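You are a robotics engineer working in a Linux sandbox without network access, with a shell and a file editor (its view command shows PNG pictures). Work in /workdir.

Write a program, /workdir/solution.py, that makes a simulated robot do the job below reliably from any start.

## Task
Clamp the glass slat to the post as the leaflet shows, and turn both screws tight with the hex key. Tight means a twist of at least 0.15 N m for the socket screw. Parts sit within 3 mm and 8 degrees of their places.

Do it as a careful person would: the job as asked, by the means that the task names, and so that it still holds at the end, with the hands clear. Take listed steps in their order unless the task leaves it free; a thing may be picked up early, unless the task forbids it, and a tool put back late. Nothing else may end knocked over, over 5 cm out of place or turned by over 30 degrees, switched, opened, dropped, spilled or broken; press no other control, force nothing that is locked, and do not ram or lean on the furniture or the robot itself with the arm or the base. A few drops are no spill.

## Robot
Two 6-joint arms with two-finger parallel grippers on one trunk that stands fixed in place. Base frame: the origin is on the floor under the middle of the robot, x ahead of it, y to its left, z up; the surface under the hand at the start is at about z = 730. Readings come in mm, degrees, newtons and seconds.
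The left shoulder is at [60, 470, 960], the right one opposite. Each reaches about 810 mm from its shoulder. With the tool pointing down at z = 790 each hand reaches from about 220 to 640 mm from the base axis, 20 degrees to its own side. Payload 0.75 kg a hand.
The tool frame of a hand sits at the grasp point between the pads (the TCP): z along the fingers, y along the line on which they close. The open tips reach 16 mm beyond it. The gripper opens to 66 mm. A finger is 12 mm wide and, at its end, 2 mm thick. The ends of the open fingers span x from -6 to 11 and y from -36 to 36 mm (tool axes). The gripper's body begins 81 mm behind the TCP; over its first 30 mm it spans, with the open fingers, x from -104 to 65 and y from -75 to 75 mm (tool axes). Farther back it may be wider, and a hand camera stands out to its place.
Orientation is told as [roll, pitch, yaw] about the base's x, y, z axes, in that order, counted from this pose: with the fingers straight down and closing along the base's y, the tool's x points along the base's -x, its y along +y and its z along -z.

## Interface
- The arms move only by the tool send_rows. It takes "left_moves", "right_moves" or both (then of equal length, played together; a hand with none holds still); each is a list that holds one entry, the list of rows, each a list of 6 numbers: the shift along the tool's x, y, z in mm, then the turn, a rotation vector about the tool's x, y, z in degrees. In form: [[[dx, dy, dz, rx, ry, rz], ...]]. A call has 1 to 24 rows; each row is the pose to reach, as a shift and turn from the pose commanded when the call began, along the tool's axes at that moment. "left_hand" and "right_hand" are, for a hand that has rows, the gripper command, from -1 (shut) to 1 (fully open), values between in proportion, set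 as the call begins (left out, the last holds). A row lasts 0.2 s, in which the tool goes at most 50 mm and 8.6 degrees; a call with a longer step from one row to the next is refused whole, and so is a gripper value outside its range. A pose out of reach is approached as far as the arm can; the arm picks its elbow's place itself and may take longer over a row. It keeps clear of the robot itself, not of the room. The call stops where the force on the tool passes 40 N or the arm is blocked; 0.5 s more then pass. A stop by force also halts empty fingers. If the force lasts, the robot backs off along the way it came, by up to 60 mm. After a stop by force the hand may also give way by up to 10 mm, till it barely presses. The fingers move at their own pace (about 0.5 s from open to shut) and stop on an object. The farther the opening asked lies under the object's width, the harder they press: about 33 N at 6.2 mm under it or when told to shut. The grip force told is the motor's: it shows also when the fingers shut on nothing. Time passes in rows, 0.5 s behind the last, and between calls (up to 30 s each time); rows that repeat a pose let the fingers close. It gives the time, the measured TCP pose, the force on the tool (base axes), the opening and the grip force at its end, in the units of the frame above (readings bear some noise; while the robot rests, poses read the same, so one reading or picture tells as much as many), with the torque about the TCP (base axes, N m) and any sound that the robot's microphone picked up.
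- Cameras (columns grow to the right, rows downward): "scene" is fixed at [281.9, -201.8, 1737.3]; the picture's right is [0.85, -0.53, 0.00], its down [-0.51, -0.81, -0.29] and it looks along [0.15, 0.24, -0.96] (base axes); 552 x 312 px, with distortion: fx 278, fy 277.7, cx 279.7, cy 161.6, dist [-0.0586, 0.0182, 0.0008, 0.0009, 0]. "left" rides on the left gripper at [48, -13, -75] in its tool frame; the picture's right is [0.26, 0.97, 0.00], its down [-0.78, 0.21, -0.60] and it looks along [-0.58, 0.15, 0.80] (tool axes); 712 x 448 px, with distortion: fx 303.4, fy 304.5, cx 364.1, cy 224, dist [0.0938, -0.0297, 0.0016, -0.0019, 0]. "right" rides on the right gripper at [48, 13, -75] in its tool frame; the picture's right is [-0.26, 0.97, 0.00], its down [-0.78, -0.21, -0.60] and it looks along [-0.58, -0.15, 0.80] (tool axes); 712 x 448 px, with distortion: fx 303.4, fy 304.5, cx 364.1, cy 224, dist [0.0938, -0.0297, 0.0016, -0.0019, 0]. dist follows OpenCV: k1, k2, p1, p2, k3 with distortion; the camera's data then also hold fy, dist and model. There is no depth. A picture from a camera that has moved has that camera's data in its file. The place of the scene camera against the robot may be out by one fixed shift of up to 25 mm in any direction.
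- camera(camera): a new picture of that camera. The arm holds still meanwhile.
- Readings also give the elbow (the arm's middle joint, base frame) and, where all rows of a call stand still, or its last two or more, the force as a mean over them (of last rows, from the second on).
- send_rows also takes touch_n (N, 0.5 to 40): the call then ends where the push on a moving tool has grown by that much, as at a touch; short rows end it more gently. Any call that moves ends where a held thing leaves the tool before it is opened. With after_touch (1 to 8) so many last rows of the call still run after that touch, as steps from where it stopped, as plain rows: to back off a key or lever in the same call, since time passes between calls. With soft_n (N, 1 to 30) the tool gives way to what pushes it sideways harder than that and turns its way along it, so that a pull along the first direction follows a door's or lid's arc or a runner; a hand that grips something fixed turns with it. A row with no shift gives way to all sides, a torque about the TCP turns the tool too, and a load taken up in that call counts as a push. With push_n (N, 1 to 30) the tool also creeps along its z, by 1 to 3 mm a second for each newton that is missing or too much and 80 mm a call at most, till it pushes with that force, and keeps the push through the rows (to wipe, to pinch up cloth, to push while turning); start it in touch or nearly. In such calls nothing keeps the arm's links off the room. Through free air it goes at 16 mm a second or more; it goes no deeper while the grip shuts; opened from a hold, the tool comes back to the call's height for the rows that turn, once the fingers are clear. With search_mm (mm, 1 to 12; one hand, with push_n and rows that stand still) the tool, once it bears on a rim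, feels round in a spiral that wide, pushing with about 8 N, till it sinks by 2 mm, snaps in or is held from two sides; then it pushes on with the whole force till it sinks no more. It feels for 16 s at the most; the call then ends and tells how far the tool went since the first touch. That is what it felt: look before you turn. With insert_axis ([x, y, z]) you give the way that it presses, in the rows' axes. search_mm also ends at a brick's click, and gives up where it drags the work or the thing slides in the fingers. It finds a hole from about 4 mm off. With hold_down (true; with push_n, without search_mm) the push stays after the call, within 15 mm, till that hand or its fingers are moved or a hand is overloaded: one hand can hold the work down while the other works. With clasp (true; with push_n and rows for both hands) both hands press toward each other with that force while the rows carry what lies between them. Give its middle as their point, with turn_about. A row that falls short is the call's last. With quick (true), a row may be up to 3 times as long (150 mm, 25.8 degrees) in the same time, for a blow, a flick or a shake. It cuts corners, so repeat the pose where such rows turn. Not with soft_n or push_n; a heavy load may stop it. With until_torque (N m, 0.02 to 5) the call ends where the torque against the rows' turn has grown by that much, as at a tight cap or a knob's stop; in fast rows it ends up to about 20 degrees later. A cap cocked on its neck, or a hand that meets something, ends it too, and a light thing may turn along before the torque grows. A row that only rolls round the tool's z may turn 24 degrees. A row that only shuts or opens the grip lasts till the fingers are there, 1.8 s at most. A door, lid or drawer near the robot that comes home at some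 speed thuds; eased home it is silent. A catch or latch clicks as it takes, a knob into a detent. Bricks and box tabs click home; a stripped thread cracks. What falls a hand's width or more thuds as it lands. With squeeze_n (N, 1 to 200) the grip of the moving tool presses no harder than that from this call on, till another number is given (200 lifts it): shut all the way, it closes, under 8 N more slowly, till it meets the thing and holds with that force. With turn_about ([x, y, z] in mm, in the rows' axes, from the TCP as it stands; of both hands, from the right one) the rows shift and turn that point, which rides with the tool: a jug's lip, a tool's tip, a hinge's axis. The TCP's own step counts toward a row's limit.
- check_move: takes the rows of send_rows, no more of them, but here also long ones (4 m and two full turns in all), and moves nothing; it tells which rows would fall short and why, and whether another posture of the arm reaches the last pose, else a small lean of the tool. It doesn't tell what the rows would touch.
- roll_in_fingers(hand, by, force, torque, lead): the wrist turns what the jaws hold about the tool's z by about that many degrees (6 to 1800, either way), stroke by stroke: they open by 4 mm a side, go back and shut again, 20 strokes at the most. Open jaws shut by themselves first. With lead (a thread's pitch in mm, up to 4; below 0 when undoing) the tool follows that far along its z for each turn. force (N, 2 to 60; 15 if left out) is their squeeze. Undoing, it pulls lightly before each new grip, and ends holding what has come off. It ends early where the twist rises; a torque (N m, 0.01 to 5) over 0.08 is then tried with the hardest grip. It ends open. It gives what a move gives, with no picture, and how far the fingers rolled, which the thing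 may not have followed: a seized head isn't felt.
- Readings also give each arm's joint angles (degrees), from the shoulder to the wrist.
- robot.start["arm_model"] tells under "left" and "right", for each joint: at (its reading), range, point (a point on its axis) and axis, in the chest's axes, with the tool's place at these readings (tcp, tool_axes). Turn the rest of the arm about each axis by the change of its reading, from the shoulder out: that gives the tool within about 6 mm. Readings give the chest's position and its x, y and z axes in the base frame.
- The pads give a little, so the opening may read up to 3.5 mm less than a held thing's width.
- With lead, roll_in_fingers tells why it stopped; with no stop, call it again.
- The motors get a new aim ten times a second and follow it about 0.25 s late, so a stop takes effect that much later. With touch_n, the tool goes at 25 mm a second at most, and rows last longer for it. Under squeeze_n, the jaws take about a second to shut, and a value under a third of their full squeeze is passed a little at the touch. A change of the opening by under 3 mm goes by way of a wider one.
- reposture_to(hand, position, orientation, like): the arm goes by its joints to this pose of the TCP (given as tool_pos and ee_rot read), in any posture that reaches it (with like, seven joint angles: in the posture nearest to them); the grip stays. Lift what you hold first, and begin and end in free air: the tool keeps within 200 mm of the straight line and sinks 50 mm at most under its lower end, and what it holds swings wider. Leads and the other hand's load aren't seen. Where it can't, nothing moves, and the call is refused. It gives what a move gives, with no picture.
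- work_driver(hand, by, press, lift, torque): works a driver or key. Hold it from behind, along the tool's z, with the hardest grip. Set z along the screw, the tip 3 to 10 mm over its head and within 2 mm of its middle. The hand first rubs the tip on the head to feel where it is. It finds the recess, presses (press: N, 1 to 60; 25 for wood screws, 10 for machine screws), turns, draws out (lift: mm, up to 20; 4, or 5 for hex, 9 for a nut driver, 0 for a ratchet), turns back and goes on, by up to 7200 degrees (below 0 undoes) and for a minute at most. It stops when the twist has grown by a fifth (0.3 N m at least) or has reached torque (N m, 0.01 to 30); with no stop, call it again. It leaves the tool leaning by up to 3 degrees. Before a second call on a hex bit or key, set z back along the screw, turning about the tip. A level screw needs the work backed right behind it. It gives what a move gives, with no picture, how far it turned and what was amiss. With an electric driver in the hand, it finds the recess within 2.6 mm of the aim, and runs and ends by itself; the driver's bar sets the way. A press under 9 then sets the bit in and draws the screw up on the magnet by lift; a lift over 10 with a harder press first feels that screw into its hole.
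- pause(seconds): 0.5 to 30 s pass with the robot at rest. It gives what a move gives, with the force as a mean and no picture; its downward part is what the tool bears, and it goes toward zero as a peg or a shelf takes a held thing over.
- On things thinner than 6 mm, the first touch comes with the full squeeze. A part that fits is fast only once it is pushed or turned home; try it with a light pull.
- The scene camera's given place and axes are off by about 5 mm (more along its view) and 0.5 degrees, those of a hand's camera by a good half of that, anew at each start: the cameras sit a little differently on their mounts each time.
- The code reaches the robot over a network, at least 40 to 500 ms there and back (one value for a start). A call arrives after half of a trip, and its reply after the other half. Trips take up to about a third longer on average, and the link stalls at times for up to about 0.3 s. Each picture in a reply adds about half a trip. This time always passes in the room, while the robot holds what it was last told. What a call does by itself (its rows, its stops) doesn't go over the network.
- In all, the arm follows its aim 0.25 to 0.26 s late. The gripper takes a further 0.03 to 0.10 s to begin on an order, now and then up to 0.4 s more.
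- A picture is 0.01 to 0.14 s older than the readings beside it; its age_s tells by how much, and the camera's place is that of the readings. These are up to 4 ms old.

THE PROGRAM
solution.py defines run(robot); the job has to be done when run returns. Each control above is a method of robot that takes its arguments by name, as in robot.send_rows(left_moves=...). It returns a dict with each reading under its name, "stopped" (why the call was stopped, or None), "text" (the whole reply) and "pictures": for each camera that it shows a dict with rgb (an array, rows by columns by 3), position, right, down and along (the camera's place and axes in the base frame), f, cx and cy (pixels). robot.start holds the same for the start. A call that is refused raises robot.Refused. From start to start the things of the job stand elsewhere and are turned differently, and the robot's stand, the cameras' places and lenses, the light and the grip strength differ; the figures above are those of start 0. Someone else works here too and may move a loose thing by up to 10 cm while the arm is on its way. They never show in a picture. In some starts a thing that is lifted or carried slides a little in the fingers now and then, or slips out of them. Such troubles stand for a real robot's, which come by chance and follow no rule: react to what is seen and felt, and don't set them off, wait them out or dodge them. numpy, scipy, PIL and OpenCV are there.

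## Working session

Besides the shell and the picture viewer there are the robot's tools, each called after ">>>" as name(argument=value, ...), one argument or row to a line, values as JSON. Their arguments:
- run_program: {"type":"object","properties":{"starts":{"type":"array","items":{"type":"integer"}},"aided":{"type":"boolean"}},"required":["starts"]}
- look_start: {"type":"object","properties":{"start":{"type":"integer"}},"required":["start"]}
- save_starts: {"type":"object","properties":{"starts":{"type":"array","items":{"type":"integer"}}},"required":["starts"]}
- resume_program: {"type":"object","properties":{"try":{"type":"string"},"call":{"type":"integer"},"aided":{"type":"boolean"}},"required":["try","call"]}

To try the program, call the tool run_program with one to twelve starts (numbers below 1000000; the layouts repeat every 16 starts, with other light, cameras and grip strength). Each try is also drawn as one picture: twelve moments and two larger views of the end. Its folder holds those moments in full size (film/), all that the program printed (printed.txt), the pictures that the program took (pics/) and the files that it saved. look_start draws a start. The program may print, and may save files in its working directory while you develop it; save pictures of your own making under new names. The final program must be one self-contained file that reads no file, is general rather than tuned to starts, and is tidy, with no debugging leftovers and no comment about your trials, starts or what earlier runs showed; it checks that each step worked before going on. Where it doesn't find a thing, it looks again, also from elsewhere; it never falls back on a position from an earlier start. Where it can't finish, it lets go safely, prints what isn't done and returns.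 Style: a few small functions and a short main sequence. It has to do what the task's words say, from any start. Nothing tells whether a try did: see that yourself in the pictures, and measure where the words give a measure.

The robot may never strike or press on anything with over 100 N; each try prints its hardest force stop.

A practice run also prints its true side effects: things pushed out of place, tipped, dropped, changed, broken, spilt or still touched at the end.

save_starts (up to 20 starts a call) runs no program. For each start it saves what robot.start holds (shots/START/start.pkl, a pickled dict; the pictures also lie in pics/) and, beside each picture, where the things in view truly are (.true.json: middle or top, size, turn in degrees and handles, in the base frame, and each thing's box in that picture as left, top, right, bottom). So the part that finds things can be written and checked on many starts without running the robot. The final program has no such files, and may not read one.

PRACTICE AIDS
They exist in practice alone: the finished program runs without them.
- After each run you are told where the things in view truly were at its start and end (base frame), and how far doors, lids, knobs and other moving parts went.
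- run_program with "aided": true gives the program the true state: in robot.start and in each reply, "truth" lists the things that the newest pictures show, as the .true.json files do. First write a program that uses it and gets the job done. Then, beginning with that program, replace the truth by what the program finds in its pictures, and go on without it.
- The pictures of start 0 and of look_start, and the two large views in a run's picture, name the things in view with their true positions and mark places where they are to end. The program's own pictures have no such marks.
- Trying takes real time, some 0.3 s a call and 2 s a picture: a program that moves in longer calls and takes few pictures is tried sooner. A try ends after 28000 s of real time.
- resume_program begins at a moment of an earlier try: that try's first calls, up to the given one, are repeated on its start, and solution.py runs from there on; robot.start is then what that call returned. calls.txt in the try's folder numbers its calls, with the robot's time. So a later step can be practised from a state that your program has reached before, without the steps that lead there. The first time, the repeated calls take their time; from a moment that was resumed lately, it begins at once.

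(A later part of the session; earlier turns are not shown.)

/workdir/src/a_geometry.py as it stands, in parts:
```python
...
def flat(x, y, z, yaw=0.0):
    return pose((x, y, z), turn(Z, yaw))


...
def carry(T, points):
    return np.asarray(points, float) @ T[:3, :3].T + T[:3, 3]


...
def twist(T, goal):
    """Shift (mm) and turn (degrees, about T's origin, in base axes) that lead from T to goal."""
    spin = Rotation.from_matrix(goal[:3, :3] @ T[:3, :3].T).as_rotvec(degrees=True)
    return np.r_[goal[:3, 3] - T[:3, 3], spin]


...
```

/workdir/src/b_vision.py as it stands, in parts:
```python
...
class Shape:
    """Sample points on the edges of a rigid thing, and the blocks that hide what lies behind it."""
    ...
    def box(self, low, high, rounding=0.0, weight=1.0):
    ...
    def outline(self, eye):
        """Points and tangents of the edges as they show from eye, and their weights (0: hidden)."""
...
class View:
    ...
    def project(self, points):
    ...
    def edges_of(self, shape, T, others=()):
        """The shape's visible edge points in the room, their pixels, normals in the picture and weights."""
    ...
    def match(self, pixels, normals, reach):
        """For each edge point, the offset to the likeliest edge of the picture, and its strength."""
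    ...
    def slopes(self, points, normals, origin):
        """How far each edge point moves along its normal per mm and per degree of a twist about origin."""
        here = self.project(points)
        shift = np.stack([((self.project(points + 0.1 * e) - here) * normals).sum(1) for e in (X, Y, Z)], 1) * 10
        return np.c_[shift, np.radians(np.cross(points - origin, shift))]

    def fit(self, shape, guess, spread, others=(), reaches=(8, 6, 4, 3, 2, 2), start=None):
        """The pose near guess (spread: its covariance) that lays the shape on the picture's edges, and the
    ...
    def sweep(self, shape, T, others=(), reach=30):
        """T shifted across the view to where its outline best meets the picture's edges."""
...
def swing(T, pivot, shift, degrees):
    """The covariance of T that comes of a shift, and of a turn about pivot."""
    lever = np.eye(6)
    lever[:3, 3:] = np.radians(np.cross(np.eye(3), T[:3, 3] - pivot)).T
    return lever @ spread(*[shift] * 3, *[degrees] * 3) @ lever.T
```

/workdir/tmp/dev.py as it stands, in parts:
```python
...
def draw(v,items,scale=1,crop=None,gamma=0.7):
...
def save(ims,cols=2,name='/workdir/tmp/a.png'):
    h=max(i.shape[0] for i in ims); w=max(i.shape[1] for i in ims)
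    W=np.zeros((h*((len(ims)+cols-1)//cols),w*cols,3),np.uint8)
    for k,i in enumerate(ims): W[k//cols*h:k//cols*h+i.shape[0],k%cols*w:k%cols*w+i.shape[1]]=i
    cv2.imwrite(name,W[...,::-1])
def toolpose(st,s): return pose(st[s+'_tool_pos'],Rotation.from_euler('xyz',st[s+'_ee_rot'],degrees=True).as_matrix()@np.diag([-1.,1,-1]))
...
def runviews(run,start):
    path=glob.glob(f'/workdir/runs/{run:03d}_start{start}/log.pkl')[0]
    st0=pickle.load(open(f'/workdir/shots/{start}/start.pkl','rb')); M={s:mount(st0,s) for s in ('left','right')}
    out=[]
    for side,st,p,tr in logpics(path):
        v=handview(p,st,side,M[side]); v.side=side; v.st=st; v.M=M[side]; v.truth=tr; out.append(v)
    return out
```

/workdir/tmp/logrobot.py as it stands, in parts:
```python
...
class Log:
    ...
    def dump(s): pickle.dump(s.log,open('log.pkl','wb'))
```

View /workdir/tmp/a.png

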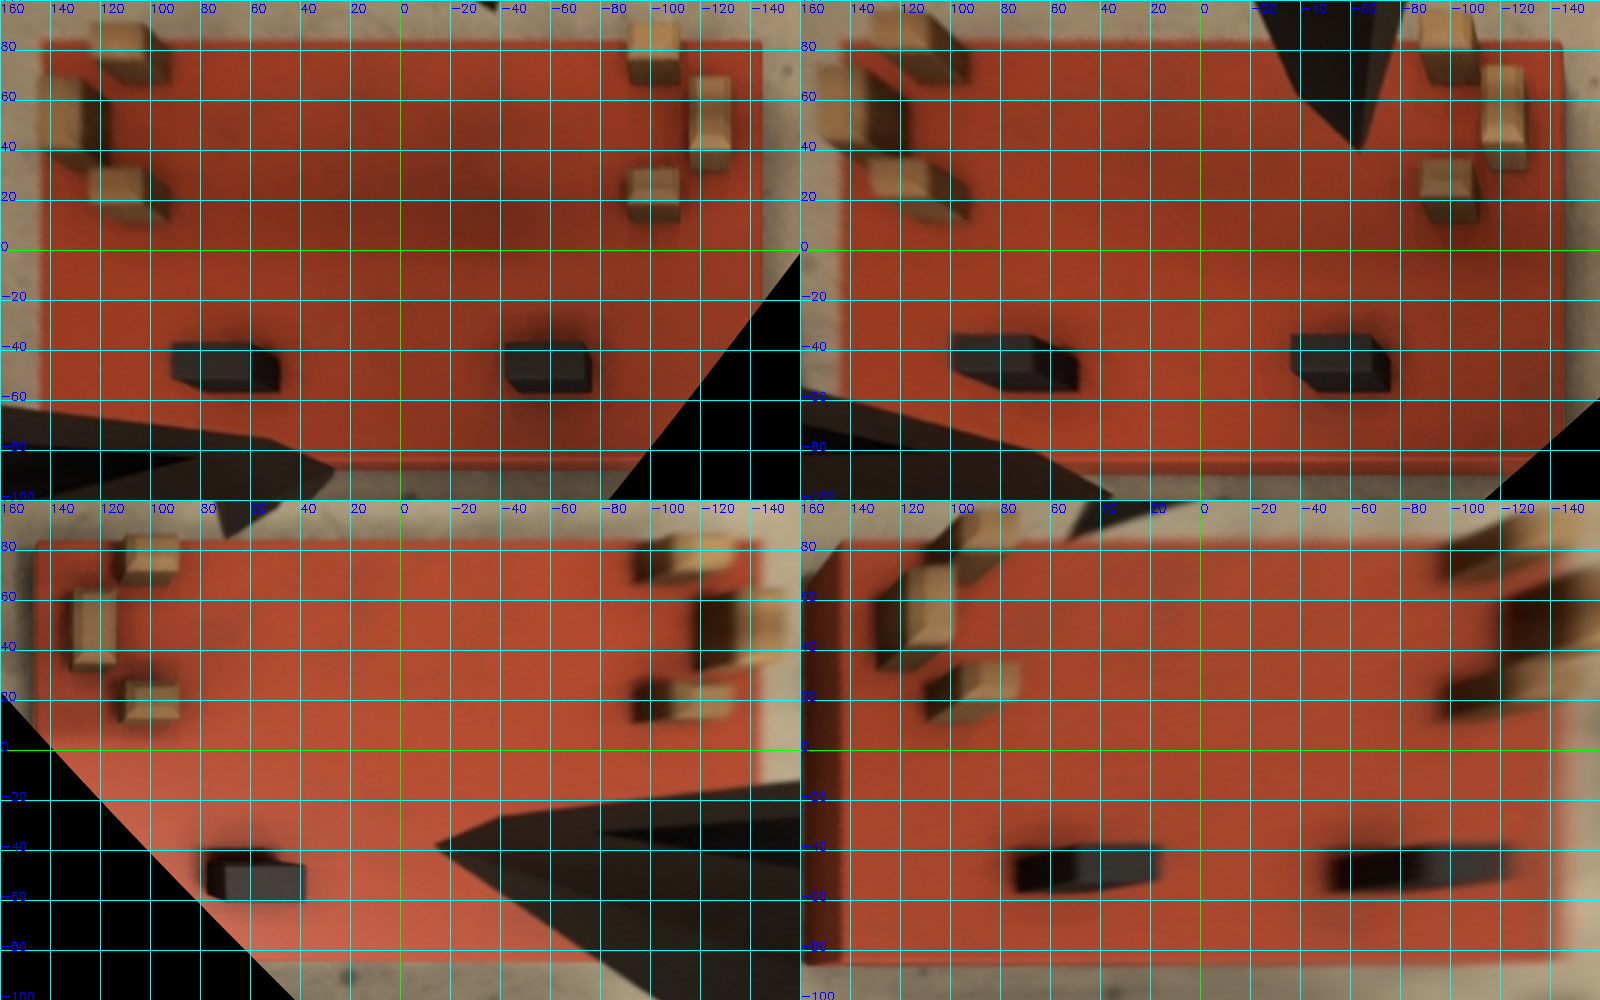

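```bash
cd /workdir/tmp; cat >> dev.py <<'EOF'
def calib(build,th,items,reaches=(5,4,3,2,2,2),sig=3.0,verbose=True):
    """items: list of [view,guess,spread,T,others]; th: dict name->value (names starting with _ are fixed)"""
    names=[k for k in th if k[0]!='_']; th={k:v+1.37e-2*(k[0]!='_') for k,v in th.items()}; th0=dict(th)
    for reach in reaches:
        S=build(th); Sd=[build({**th,k:th[k]+1e-4}) for k in names]
        H=np.eye(len(names))/sig**2; g=np.array([th0[k]-th[k] for k in names])/sig**2; rs=[]
        for it in items:
            v,G,C,T,oth=it
            T,q=v.fit(S,G,C,oth,reaches=(reach,reach),start=T); it[3]=T
            P,px,n,w=v.edges_of(S,T,oth); keep=v.kept
            if len(P)<10: continue
            o,s=v.match(px,n,reach); A=v.slopes(P,n,T[:3,3]); eye=carry(inv(T),v.camera[:3,3])
            B=np.stack([((v.project(carry(T,D.outline(eye)[0][keep]))-px)*n).sum(1)/1e-4 for D in Sd],1)
            W=w*s/(1+(o/(0.35*reach))**2)**2; pr=np.linalg.inv(C+1e-6*np.eye(6))
            AA=np.linalg.inv(A.T@(W[:,None]*A)+pr); AB=A.T@(W[:,None]*B)
            H+=B.T@(W[:,None]*B)-AB.T@AA@AB; g+=B.T@(W*o)-AB.T@AA@(A.T@(W*o)+pr@twist(T,G)); rs.append(abs(o[s>0.5]))
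        d=np.linalg.solve(H,g)
        for k,x in zip(names,d): th[k]+=x
    if verbose: print({k:round(float(v),2) for k,v in th.items()},'median',np.median(np.concatenate(rs)).round(3),'sd',np.sqrt(np.diag(np.linalg.inv(H))))
    return th
EOF
cat > caljig.py <<'EOF'
from dev import *
def build(t):
    S=Shape(6).box((-85,-145,0),(85,145,t['h']),t['r']); S.spacing=4
    for sg in (-1,1):
        def bx(x0,x1,y0,y1,z,r): S.box((x0,min(sg*y0,sg*y1),t['h']-r),(x1,max(sg*y0,sg*y1),z),r)
        bx(t['rx0'],t['rx1'],t['ry0'],t['ry1'],t['rz'],t['rr'])
        bx(t['n0'],t['n1'],t['ly0'],t['ly1'],t['lz'],t['lr']); bx(t['f0'],t['f1'],t['ly0'],t['ly1'],t['lz'],t['lr'])
        bx(t['e0'],t['e1'],t['ey0'],t['ey1'],t['lz'],t['lr'])
    return S
th=dict(h=16,r=2,rx0=-57,rx1=-43,ry0=48,ry1=77,rz=34,rr=0.5,n0=11,n1=26,f0=66,f1=81,ly0=91,ly1=112,lz=31,lr=3,e0=31,e1=61,ey0=116,ey1=132)
items=[]
for s,J in ((0,flat(533,10,742)),(3,flat(583,10,742)),(15,flat(533,-140,742))):
    V=runviews(7,s); S=build(th)
    for v in V:
        C=swing(J,v.camera[:3,3],8,3); T,q=v.fit(S,J,C,start=v.sweep(S,J,reach=45),reaches=(16,12,8,6,4,3,2,2)); v.s=s
        if q>0.4: items.append([v,J,C,T,()])
        else: print('bad',s,q)
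th=calib(build,th,items)
S=build(th)
out=[]
for v,J,C,T,_ in items:
    tool=J@inv(T)@v.camera@inv(v.M); out.append((v.s,v.side,toolpose(v.st,v.side),tool,v.fit(S,J,C,start=T,reaches=(2,))[1]))
    print(v.s,v.side,twist(out[-1][2],tool).round(1),round(out[-1][4],2))
pickle.dump(out,open('armerr.pkl','wb'))
save([draw(items[i][0],[(S,items[i][3])],2,(150,0,600,240)) for i in (1,11,21,40)])
EOF
time python3 caljig.py
```

```text
bad 3 0.3944168181873081
bad 3 0.23231207481827607
bad 3 0.3369656732448231
bad 3 0.3245732561760453
bad 3 0.26166193643016855
bad 3 0.36807163328041714
bad 3 0.36691898586810323
bad 15 0.3839542659890537
bad 15 0.22978732751238962
bad 15 0.29579415321120717
bad 15 0.2095973511057091
bad 15 0.18398735454279252
bad 15 0.2578070804752022
bad 15 0.22707891461949567
bad 15 0.24419166530181952
{'h': 17.82, 'r': 2.24, 'rx0': -57.51, 'rx1': -44.48, 'ry0': 47.62, 'ry1': 76.5, 'rz': 32.96, 'rr': -1.19, 'n0': 10.42, 'n1': 24.47, 'f0': 65.53, 'f1': 79.7, 'ly0': 92.07, 'ly1': 112.01, 'lz': 28.99, 'lr': -0.08, 'e0': 30.98, 'e1': 59.12, 'ey0': 115.67, 'ey1': 131.64} median 0.163 sd [0.11 0.14 0.03 0.06 0.04 0.04 0.1  0.09 0.05 0.08 0.06 0.09 0.04 0.04 0.09 0.09 0.06 0.1  0.05 0.04]
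0 right [-1.9  4.   0.8  1.4 -0.6 -0.8] 0.85
0 right [-1.1  3.3  0.1  1.  -0.8 -1.2] 0.85
0 right [-1.3  3.8  0.9  1.2 -0.7 -0.8] 0.82
0 right [-0.8  2.7  0.3  1.2 -0.7 -1.1] 0.86
0 right [-0.1  2.4 -0.9  0.5 -0.9 -1.4] 0.86
0 right [-0.4  2.7 -0.1  0.8 -0.9 -1.3] 0.79
0 right [-1.   3.7 -0.7  1.2 -0.9 -0.9] 0.89
0 right [-0.9  2.9  1.2  1.2 -0.7 -1. ] 0.81
0 right [-0.8  3.2  0.6  1.  -0.7 -1.3] 0.87
0 right [-1.   3.4  0.3  1.  -0.9 -1.1] 0.86
0 right [-0.6  2.9 -0.6  1.  -1.2 -0.9] 0.87
0 right [-0.4  2.3  0.6  0.8 -0.6 -1.4] 0.82
0 right [-1.1  3.6  0.8  1.3 -0.5 -1. ] 0.79
0 right [ 0.   1.9  2.2  3.3  2.1 -1.1] 0.57
0 right [-1.6  3.3  0.5  1.2 -0.5 -1. ] 0.82
0 right [-1.8  3.5  0.9  1.3 -0.5 -0.9] 0.83
0 right [-1.5  3.6  1.   1.3 -0.6 -0.9] 0.84
0 right [-1.6  3.3  1.3  1.4 -0.5 -0.8] 0.84
0 right [-1.1  3.4  1.4  1.3 -0.6 -0.9] 0.84
0 right [-1.3  3.5  0.6  1.2 -0.6 -1. ] 0.8
0 right [-1.3  3.5  0.7  1.2 -0.6 -1. ] 0.79
0 left [ 0.4  2.8 -3.2  2.3  1.2  0.8] 0.73
0 left [ 3.3  4.  -0.7  1.8 -0.1  1.3] 0.8
0 left [-0.4  2.5 -3.   2.   1.5  0.2] 0.8
0 left [ 3.7  4.7  1.2  1.8 -0.9  1.4] 0.79
0 left [ 1.3  2.8 -2.6  2.3  0.9  0.8] 0.77
0 left [ 0.4  2.2 -4.1  1.7  1.2  0.4] 0.78
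0 left [ 3.4  4.7 -0.9  1.9 -0.3  1.4] 0.82
0 left [-1.6  0.2 -4.1  1.4  1.7 -0.2] 0.84
0 left [ 2.   3.5 -1.8  2.1  0.6  1.2] 0.76
0 left [ 1.9  3.6 -1.2  2.3  0.3  1.2] 0.83
0 left [-2.5 -2.3 -3.6  0.6  2.1 -0.6] 0.8
0 left [-6.6  3.9  0.9  1.4 -0.1  1.1] 0.36
3 right [-2.7  5.6  1.9  2.8 -1.  -2.6] 0.86
3 right [-2.3  5.2  2.7  3.1 -1.1 -2.5] 0.82
3 right [-1.6  4.2  1.5  2.5 -1.2 -2.9] 0.8
3 right [-2.4  5.3  2.8  2.6 -0.7 -3. ] 0.87
3 right [-2.1  5.2  1.5  2.7 -1.3 -2.4] 0.86
3 right [-0.7  3.7  3.2  2.2 -0.6 -3.4] 0.82
3 right [-2.   4.9  1.8  2.5 -1.  -3. ] 0.84
3 right [-2.   4.3  2.6  3.  -1.1 -2.3] 0.83
3 right [-0.5  3.4  2.1  2.  -0.9 -3.6] 0.83
3 right [-1.6  5.1  2.5  2.4 -1.  -3. ] 0.87
3 right [ 1.5  6.9  2.9  2.1  2.9 -3.2] 0.67
3 right [-1.3  6.4  3.4  2.4  1.1 -2.9] 0.61
3 right [-2.6  5.2  3.6  3.3 -0.6 -2.5] 0.84
3 right [ 2.   6.9  3.8  2.2  2.9 -3.3] 0.68
3 left [-1.1 -5.6 -0.1  1.5 -2.3 -1.6] 0.85
3 left [-0.1 -1.8 -2.3  2.4 -1.9 -0.4] 0.86
3 left [-1.9 -2.7 -3.1  2.2 -1.6 -1.4] 0.82
3 left [-0.3 -3.2 -0.8  2.2 -1.9 -1.4] 0.84
3 left [-1.7 -4.7 -0.8  1.7 -1.7 -1.8] 0.85
3 left [-1.3 -6.4  0.5  1.5 -2.1 -1.9] 0.81
3 left [-1.2 -3.3 -2.3  2.  -1.9 -1.3] 0.86
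3 left [-0.6 -2.4 -1.9  2.2 -1.9 -1.1] 0.86
3 left [-1.5 -1.4 -2.8  2.4 -1.3 -1. ] 0.86
3 left [-1.6 -2.7 -5.4  2.5 -1.3 -0.9] 0.83
3 left [-3.1 -3.1 -2.8  2.1 -1.5 -1.9] 0.86
3 left [ 0.7 -2.6 -0.8  2.2 -2.4 -0.4] 0.87
15 right [-3.1 -4.6  3.9  0.4  2.8 -3. ] 0.82
15 right [-2.4 -7.6  1.8  0.6  2.7 -3.6] 0.82
15 right [-3.8 -7.3  4.5  0.5  3.4 -2.7] 0.83
15 right [-3.5 -6.3  1.9  1.1  3.1 -3. ] 0.8
15 right [-3.2 -5.1  4.1 -0.   2.6 -3.2] 0.82
15 right [-9.4  0.8  1.5 -1.7  0.6 -3.5] 0.44
15 right [-3.4 -7.   3.6  0.3  3.  -3.4] 0.8
15 right [-3.9 -5.2  4.5  0.8  3.1 -2.8] 0.82
15 right [-3.3 -8.7  3.1  0.8  3.5 -2.6] 0.82
15 right [-1.9 -7.4  2.1  0.5  2.4 -3.5] 0.86
15 right [-2.  -2.1  8.1  1.1  3.4 -2.4] 0.84
15 right [-16.5  -6.8  -2.5   0.6   0.3  -3.2] 0.45
15 right [-2.4 -6.8  4.   0.5  3.2 -3.1] 0.78
15 right [-5.3 -1.6  0.3 -3.   6.8 -5. ] 0.4
15 right [-1.7 -7.1  3.4  1.   3.1 -3. ] 0.82
15 right [-2.6 -7.6  2.1  0.9  3.4 -3. ] 0.83
15 right [-2.8 -7.8  1.5  1.   3.4 -2.8] 0.86
15 right [-3.1 -7.6  1.6  0.7  3.5 -3. ] 0.82
15 right [-6.4 -1.4 -0.5 -3.3  6.4 -5.2] 0.39
15 right [-2.5 -7.   3.3  0.6  3.4 -3. ] 0.78
15 left [ 1.   1.2 -9.8  5.5 -2.  -5.7] 0.87
15 left [  2.9   2.8 -16.5   1.5   2.4  -6.8] 0.43
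15 left [  4.4  10.4 -24.    1.9  -3.   -4.8] 0.45
15 left [ 5.3  8.4 -5.   5.3 -1.8 -4.3] 0.73
15 left [ 3.7  5.6 -5.9  5.2 -1.3 -5.4] 0.85
real	0m51.311s
user	1m1.089s
sys	0m1.875s
```

View /workdir/tmp/a.png

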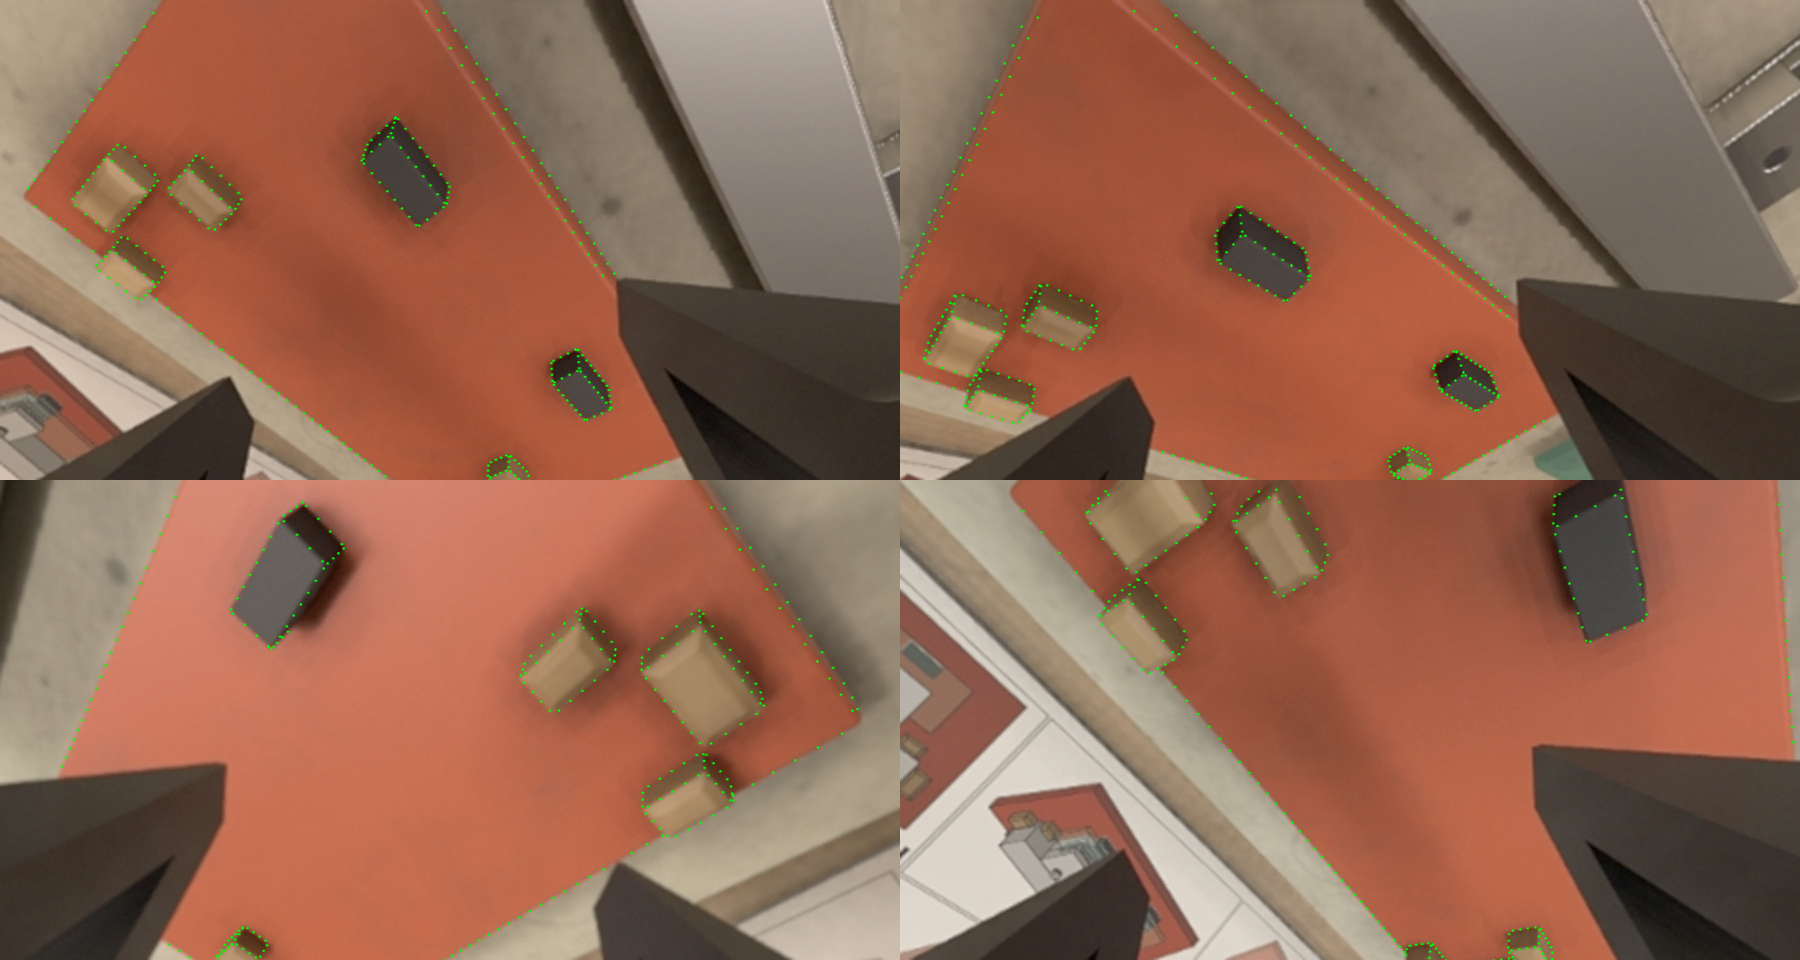

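```bash
cd /workdir; ls; ls src tmp runs
```

```text
pics
runs
shots
solution.py
src
start0
tmp
runs:
002_start4
003_start0
004_start0
005_start0
006_start0
007_start0
007_start15
007_start3
008_start0
008_start1
008_start15
009_start1
009_start10
009_start2
009_start7

src:
a_geometry.py
b_vision.py

tmp:
__pycache__
a.png
an1.py
an2.py
arm1.py
armerr.pkl
b.png
calfinger.py
caljig.py
dev.py
geo.py
kin.py
lib0.py
logrobot.py
scenes0.png
scenes1.png
sheet.py
```

```bash
cd /workdir; cat src/a_geometry.py src/b_vision.py
```

```text
import cv2
import numpy as np
from scipy.spatial.transform import Rotation

cv2.setNumThreads(1)
X, Y, Z = np.eye(3)


# ---------------------------------------------------------------- poses (4 x 4, mm)

def turn(axis, degrees):
    return Rotation.from_rotvec(np.asarray(axis, float) * degrees, degrees=True).as_matrix()


def pose(position=(0, 0, 0), rotation=np.eye(3)):
    T = np.eye(4)
    T[:3, :3], T[:3, 3] = rotation, position
    return T


def flat(x, y, z, yaw=0.0):
    return pose((x, y, z), turn(Z, yaw))


def inv(T):
    return pose(-T[:3, :3].T @ T[:3, 3], T[:3, :3].T)


def carry(T, points):
    return np.asarray(points, float) @ T[:3, :3].T + T[:3, 3]


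def unit(v):
    return v / (np.linalg.norm(v, axis=-1, keepdims=True) + 1e-12)


def yaw_of(T):
    return np.degrees(np.arctan2(T[1, 0], T[0, 0]))


def tilt_of(T):
    return np.degrees(np.arccos(np.clip(T[2, 2], -1, 1)))


def wrap(degrees, period=360):
    return (degrees + period / 2) % period - period / 2


def twist(T, goal):
    """Shift (mm) and turn (degrees, about T's origin, in base axes) that lead from T to goal."""
    spin = Rotation.from_matrix(goal[:3, :3] @ T[:3, :3].T).as_rotvec(degrees=True)
    return np.r_[goal[:3, 3] - T[:3, 3], spin]


def moved(T, by):
    by = np.r_[by, 0, 0, 0]
    return pose(T[:3, 3] + by[:3], turn(by[3:6], 1) @ T[:3, :3])
from a_geometry import *


# ---------------------------------------------------------------- shapes and their fit to a picture

class Shape:
    """Sample points on the edges of a rigid thing, and the blocks that hide what lies behind it."""

    def __init__(self, spacing=3.0):
        self.spacing, self.blocks = spacing, []
        self.edges = np.zeros((0, 14))          # point, tangent, two face normals, rounding, weight

    def add(self, points, tangents, face_a, face_b, rounding=0.0, weight=1.0):
        n = len(points)
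        columns = [np.broadcast_to(np.asarray(v, float), (n, 3)) for v in (points, tangents, face_a, face_b)]
        self.edges = np.vstack([self.edges, np.hstack(columns + [np.full((n, 2), (rounding, weight))])])
        return self

    def line(self, a, b, face_a, face_b, rounding=0.0, weight=1.0, count=None):
        a, b = np.array(a, float), np.array(b, float)
        count = count or max(2, round(np.linalg.norm(b - a) / self.spacing))
        points = a + (b - a) * ((np.arange(count) + 0.5) / count)[:, None]
        return self.add(points, unit(b - a), face_a, face_b, rounding, weight)

    def box(self, low, high, rounding=0.0, weight=1.0):
        self.blocks.append((np.add(low, 0.3 * rounding), np.subtract(high, 0.3 * rounding)))
        ends = np.array([low, high], float) + [[rounding], [-rounding]]
        for k in range(3):
            i, j = (k + 1) % 3, (k + 2) % 3
            for u in (0, 1):
                for v in (0, 1):
                    a = np.zeros(3)
                    a[i], a[j], a[k] = ends[u, i], ends[v, j], ends[0, k]
                    b = a + np.eye(3)[k] * (ends[1, k] - ends[0, k])
                    self.line(a, b, np.eye(3)[i] * (2 * u - 1), np.eye(3)[j] * (2 * v - 1), rounding, weight)
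        return self

    def ring(self, centre, radius, face=Z, outer=False, weight=1.0, count=20):
        """The rim of a hole, or with outer the end of a rod."""
        angle = np.arange(count) * 2 * np.pi / count
        out = np.c_[np.cos(angle), np.sin(angle), np.zeros(count)]
        return self.add(centre + radius * out, np.cross(Z, out), face, out if outer else face, 0, weight)

    def rod(self, x, y, low, high, radius, weight=1.0):
        for side in (radius, -radius):
            self.line((x, y, low), (x, y, high), (0, 0, 0), (0, 0, 0), side, weight)
        return self

    def outline(self, eye):
        """Points and tangents of the edges as they show from eye, and their weights (0: hidden)."""
        point, tangent, face_a, face_b = (self.edges[:, i:i + 3] for i in (0, 3, 6, 9))
        rounding, weight = self.edges[:, 12], self.edges[:, 13]
        view = unit(eye - point)
        a, b = (face_a * view).sum(1), (face_b * view).sum(1)
        rod = ~face_a.any(1)
        across, middle = unit(np.cross(tangent, view)), unit(face_a + face_b)
        across *= np.where((across * middle).sum(1) < 0, -1, 1)[:, None]
        crease = (a > 0) & (b > 0)
        point = point + rounding[:, None] * np.where(crease[:, None], middle, across)
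        shown = rod | (np.maximum(a, b) > 0.05)
        return point, tangent, weight * shown * np.where(crease & (rounding > 0.8), 0.2, 1) * ~self.hides(eye, point)

    def hides(self, eye, points, margin=-0.25):
        hidden = np.zeros(len(points), bool)
        step = 1 / (eye - points + 1e-9)
        for low, high in self.blocks:
            a, b = (low - margin - points) * step, (high + margin - points) * step
            enter, leave = np.minimum(a, b).max(1), np.maximum(a, b).min(1)
            hidden |= (enter < leave) & (leave > 0) & (enter < 1)
        return hidden


class View:
    """A picture, the pose of its camera, and which pixels show the room rather than the fingers."""

    def __init__(self, picture, camera=None):
        self.rgb = np.asarray(picture["rgb"], np.float32)
        self.focal = np.array([picture["f"], picture.get("fy", picture["f"])])
        self.centre = np.array([picture["cx"], picture["cy"]])
        self.dist = np.array(picture.get("dist", np.zeros(5)), float)
        axes = np.array([picture["right"], picture["down"], picture["along"]], float).T
        self.camera = pose(picture["position"], Rotation.from_matrix(axes).as_matrix()) if camera is None else camera
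        self.free = np.ones(self.rgb.shape[:2], np.uint8)
        self.tone = cv2.GaussianBlur(60 * np.log(self.rgb + 25), (0, 0), 0.7)

    def project(self, points):
        p = carry(inv(self.camera), points)
        xy = np.clip(p[..., :2] / np.maximum(p[..., 2:], 1), -1.7, 1.7)
        x, y = xy[..., 0], xy[..., 1]
        k1, k2, p1, p2, k3 = self.dist
        r = x * x + y * y
        gain = 1 + r * (k1 + r * (k2 + r * k3))
        bent = np.stack([x * gain + 2 * p1 * x * y + p2 * (r + 2 * x * x),
                         y * gain + p1 * (r + 2 * y * y) + 2 * p2 * x * y], -1)
        return np.where((r < 2.5)[..., None] & (p[..., 2:] > 1), bent * self.focal + self.centre, -99)

    def rays(self, pixels):
        seen = (np.asarray(pixels, float).reshape(-1, 1, 2) - self.centre) / self.focal
        xy = cv2.undistortPoints(seen, np.eye(3), self.dist).reshape(-1, 2)
        return unit(np.c_[xy, np.ones(len(xy))] @ self.camera[:3, :3].T)

    def on_plane(self, pixels, z):
        eye, rays = self.camera[:3, 3], self.rays(pixels)
        return eye + rays * ((z - eye[2]) / np.minimum(rays[:, 2:], -0.05))

    def sample(self, image, pixels, mode=cv2.INTER_LINEAR):
        grid = np.asarray(pixels, np.float32)
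        found = cv2.remap(image, grid.reshape(len(grid), -1, 2), None, mode)
        return found.reshape(grid.shape[:-1] + image.shape[2:])

    def shows(self, pixels, border=4):
        inside = ((pixels > border) & (pixels < np.array(self.free.shape[::-1]) - 1 - border)).all(-1)
        return inside & (self.sample(self.free, pixels, cv2.INTER_NEAREST) > 0)

    def edges_of(self, shape, T, others=()):
        """The shape's visible edge points in the room, their pixels, normals in the picture and weights."""
        eye = self.camera[:3, 3]
        points, tangents, weight = shape.outline(carry(inv(T), eye))
        points, tangents = carry(T, points), tangents @ T[:3, :3].T
        pixels = self.project(points)
        along = self.project(points + 0.5 * tangents) - pixels
        keep = (weight > 0) & self.shows(pixels) & (np.linalg.norm(along, axis=1) > 0.08)
        for other, place in others:
            keep &= ~other.hides(carry(inv(place), eye), carry(inv(place), points), 0.3)
        self.kept = keep
        return points[keep], pixels[keep], unit(along[keep]) @ [[0, 1], [-1, 0]], weight[keep]

    def steps(self, pixels, normals, reach):
        """Offsets along the normals, and how sharply the picture changes across each (0 to 1)."""
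        offsets = np.arange(-reach - 1, reach + 1.01, 0.5)
        line = pixels[:, None] + offsets[:, None] * normals[:, None]
        side = normals[:, None] @ [[0, 1.5], [-1.5, 0]]
        tone = sum(self.sample(self.tone, line + k * side) for k in (-1, 0, 1)) / 3
        change = np.sqrt(((tone[:, 2:] - tone[:, :-2]) ** 2).mean(2))
        return offsets[1:-1], change * self.shows(line[:, 1:-1], 2)

    def match(self, pixels, normals, reach):
        """For each edge point, the offset to the likeliest edge of the picture, and its strength."""
        offsets, change = self.steps(pixels, normals, reach)
        left, mid, right = change[:, :-2], change[:, 1:-1], change[:, 2:]
        peak = (mid >= left) & (mid > right) & (left > 0) & (right > 0)
        strength = peak * mid ** 2 / (mid ** 2 + 6)
        best = (strength * mid ** 0.3 * np.exp(-(offsets[1:-1] / reach) ** 2)).argmax(1)
        at = np.arange(len(best)), best
        bend = np.minimum(left[at] - 2 * mid[at] + right[at], -1e-6)
        return offsets[1:-1][best] + np.clip(0.25 * (left[at] - right[at]) / bend, -0.3, 0.3), strength[at]

    def slopes(self, points, normals, origin):
        """How far each edge point moves along its normal per mm and per degree of a twist about origin."""
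        here = self.project(points)
        shift = np.stack([((self.project(points + 0.1 * e) - here) * normals).sum(1) for e in (X, Y, Z)], 1) * 10
        return np.c_[shift, np.radians(np.cross(points - origin, shift))]

    def fit(self, shape, guess, spread, others=(), reaches=(8, 6, 4, 3, 2, 2), start=None):
        """The pose near guess (spread: its covariance) that lays the shape on the picture's edges, and the
        share of its visible edges that are found."""
        prior = np.linalg.inv(spread + 1e-6 * np.eye(6))
        T = guess if start is None else start
        for reach in reaches:
            points, pixels, normals, weight = self.edges_of(shape, T, others)
            if len(points) < 8:
                return guess, 0.0
            offset, strength = self.match(pixels, normals, reach)
            slope, step = self.slopes(points, normals, T[:3, 3]), np.zeros(6)
            for scale in (0.6, 0.4, 0.25):
                trust = weight * strength / (1 + ((offset - slope @ step) / (scale * reach)) ** 2) ** 2 * 2 / reach
                step = np.linalg.solve(slope.T @ (trust[:, None] * slope) + prior,
                                       slope.T @ (trust * offset) + prior @ twist(T, guess))
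            T = moved(T, step)
        hit = strength * (abs(offset - slope @ step) < 1.2)
        return T, (weight * hit).sum() / (weight.sum() + 3)

    def sweep(self, shape, T, others=(), reach=30):
        """T shifted across the view to where its outline best meets the picture's edges."""
        points, pixels, normals, weight = self.edges_of(shape, T, others)
        if len(points) < 8:
            return T
        offsets, change = self.steps(pixels, normals, 1.5 * reach)
        change = cv2.GaussianBlur(change ** 2 / (change ** 2 + 12), (0, 0), sigmaX=2.5, sigmaY=0.01)
        axis = np.arange(-reach, reach + 1, 1.5)
        shifts = np.stack(np.meshgrid(axis, axis), -1).reshape(-1, 2)
        column = np.clip(np.rint((shifts @ normals.T - offsets[0]) * 2).astype(int), 0, len(offsets) - 1)
        score = change[np.arange(len(points)), column] @ weight * (1 - 0.1 * (shifts ** 2).sum(1) / reach ** 2)
        middle = np.median(pixels, 0)
        a, b = self.rays([middle, middle + shifts[score.argmax()]])
        return moved(T, (b - a) * np.median(np.linalg.norm(points - self.camera[:3, 3], axis=1)))


def spread(*sigmas):
    return np.diag(np.square(np.array(sigmas, float)))


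def swing(T, pivot, shift, degrees):
    """The covariance of T that comes of a shift, and of a turn about pivot."""
    lever = np.eye(6)
    lever[:3, 3:] = np.radians(np.cross(np.eye(3), T[:3, 3] - pivot)).T
    return lever @ spread(*[shift] * 3, *[degrees] * 3) @ lever.T
```

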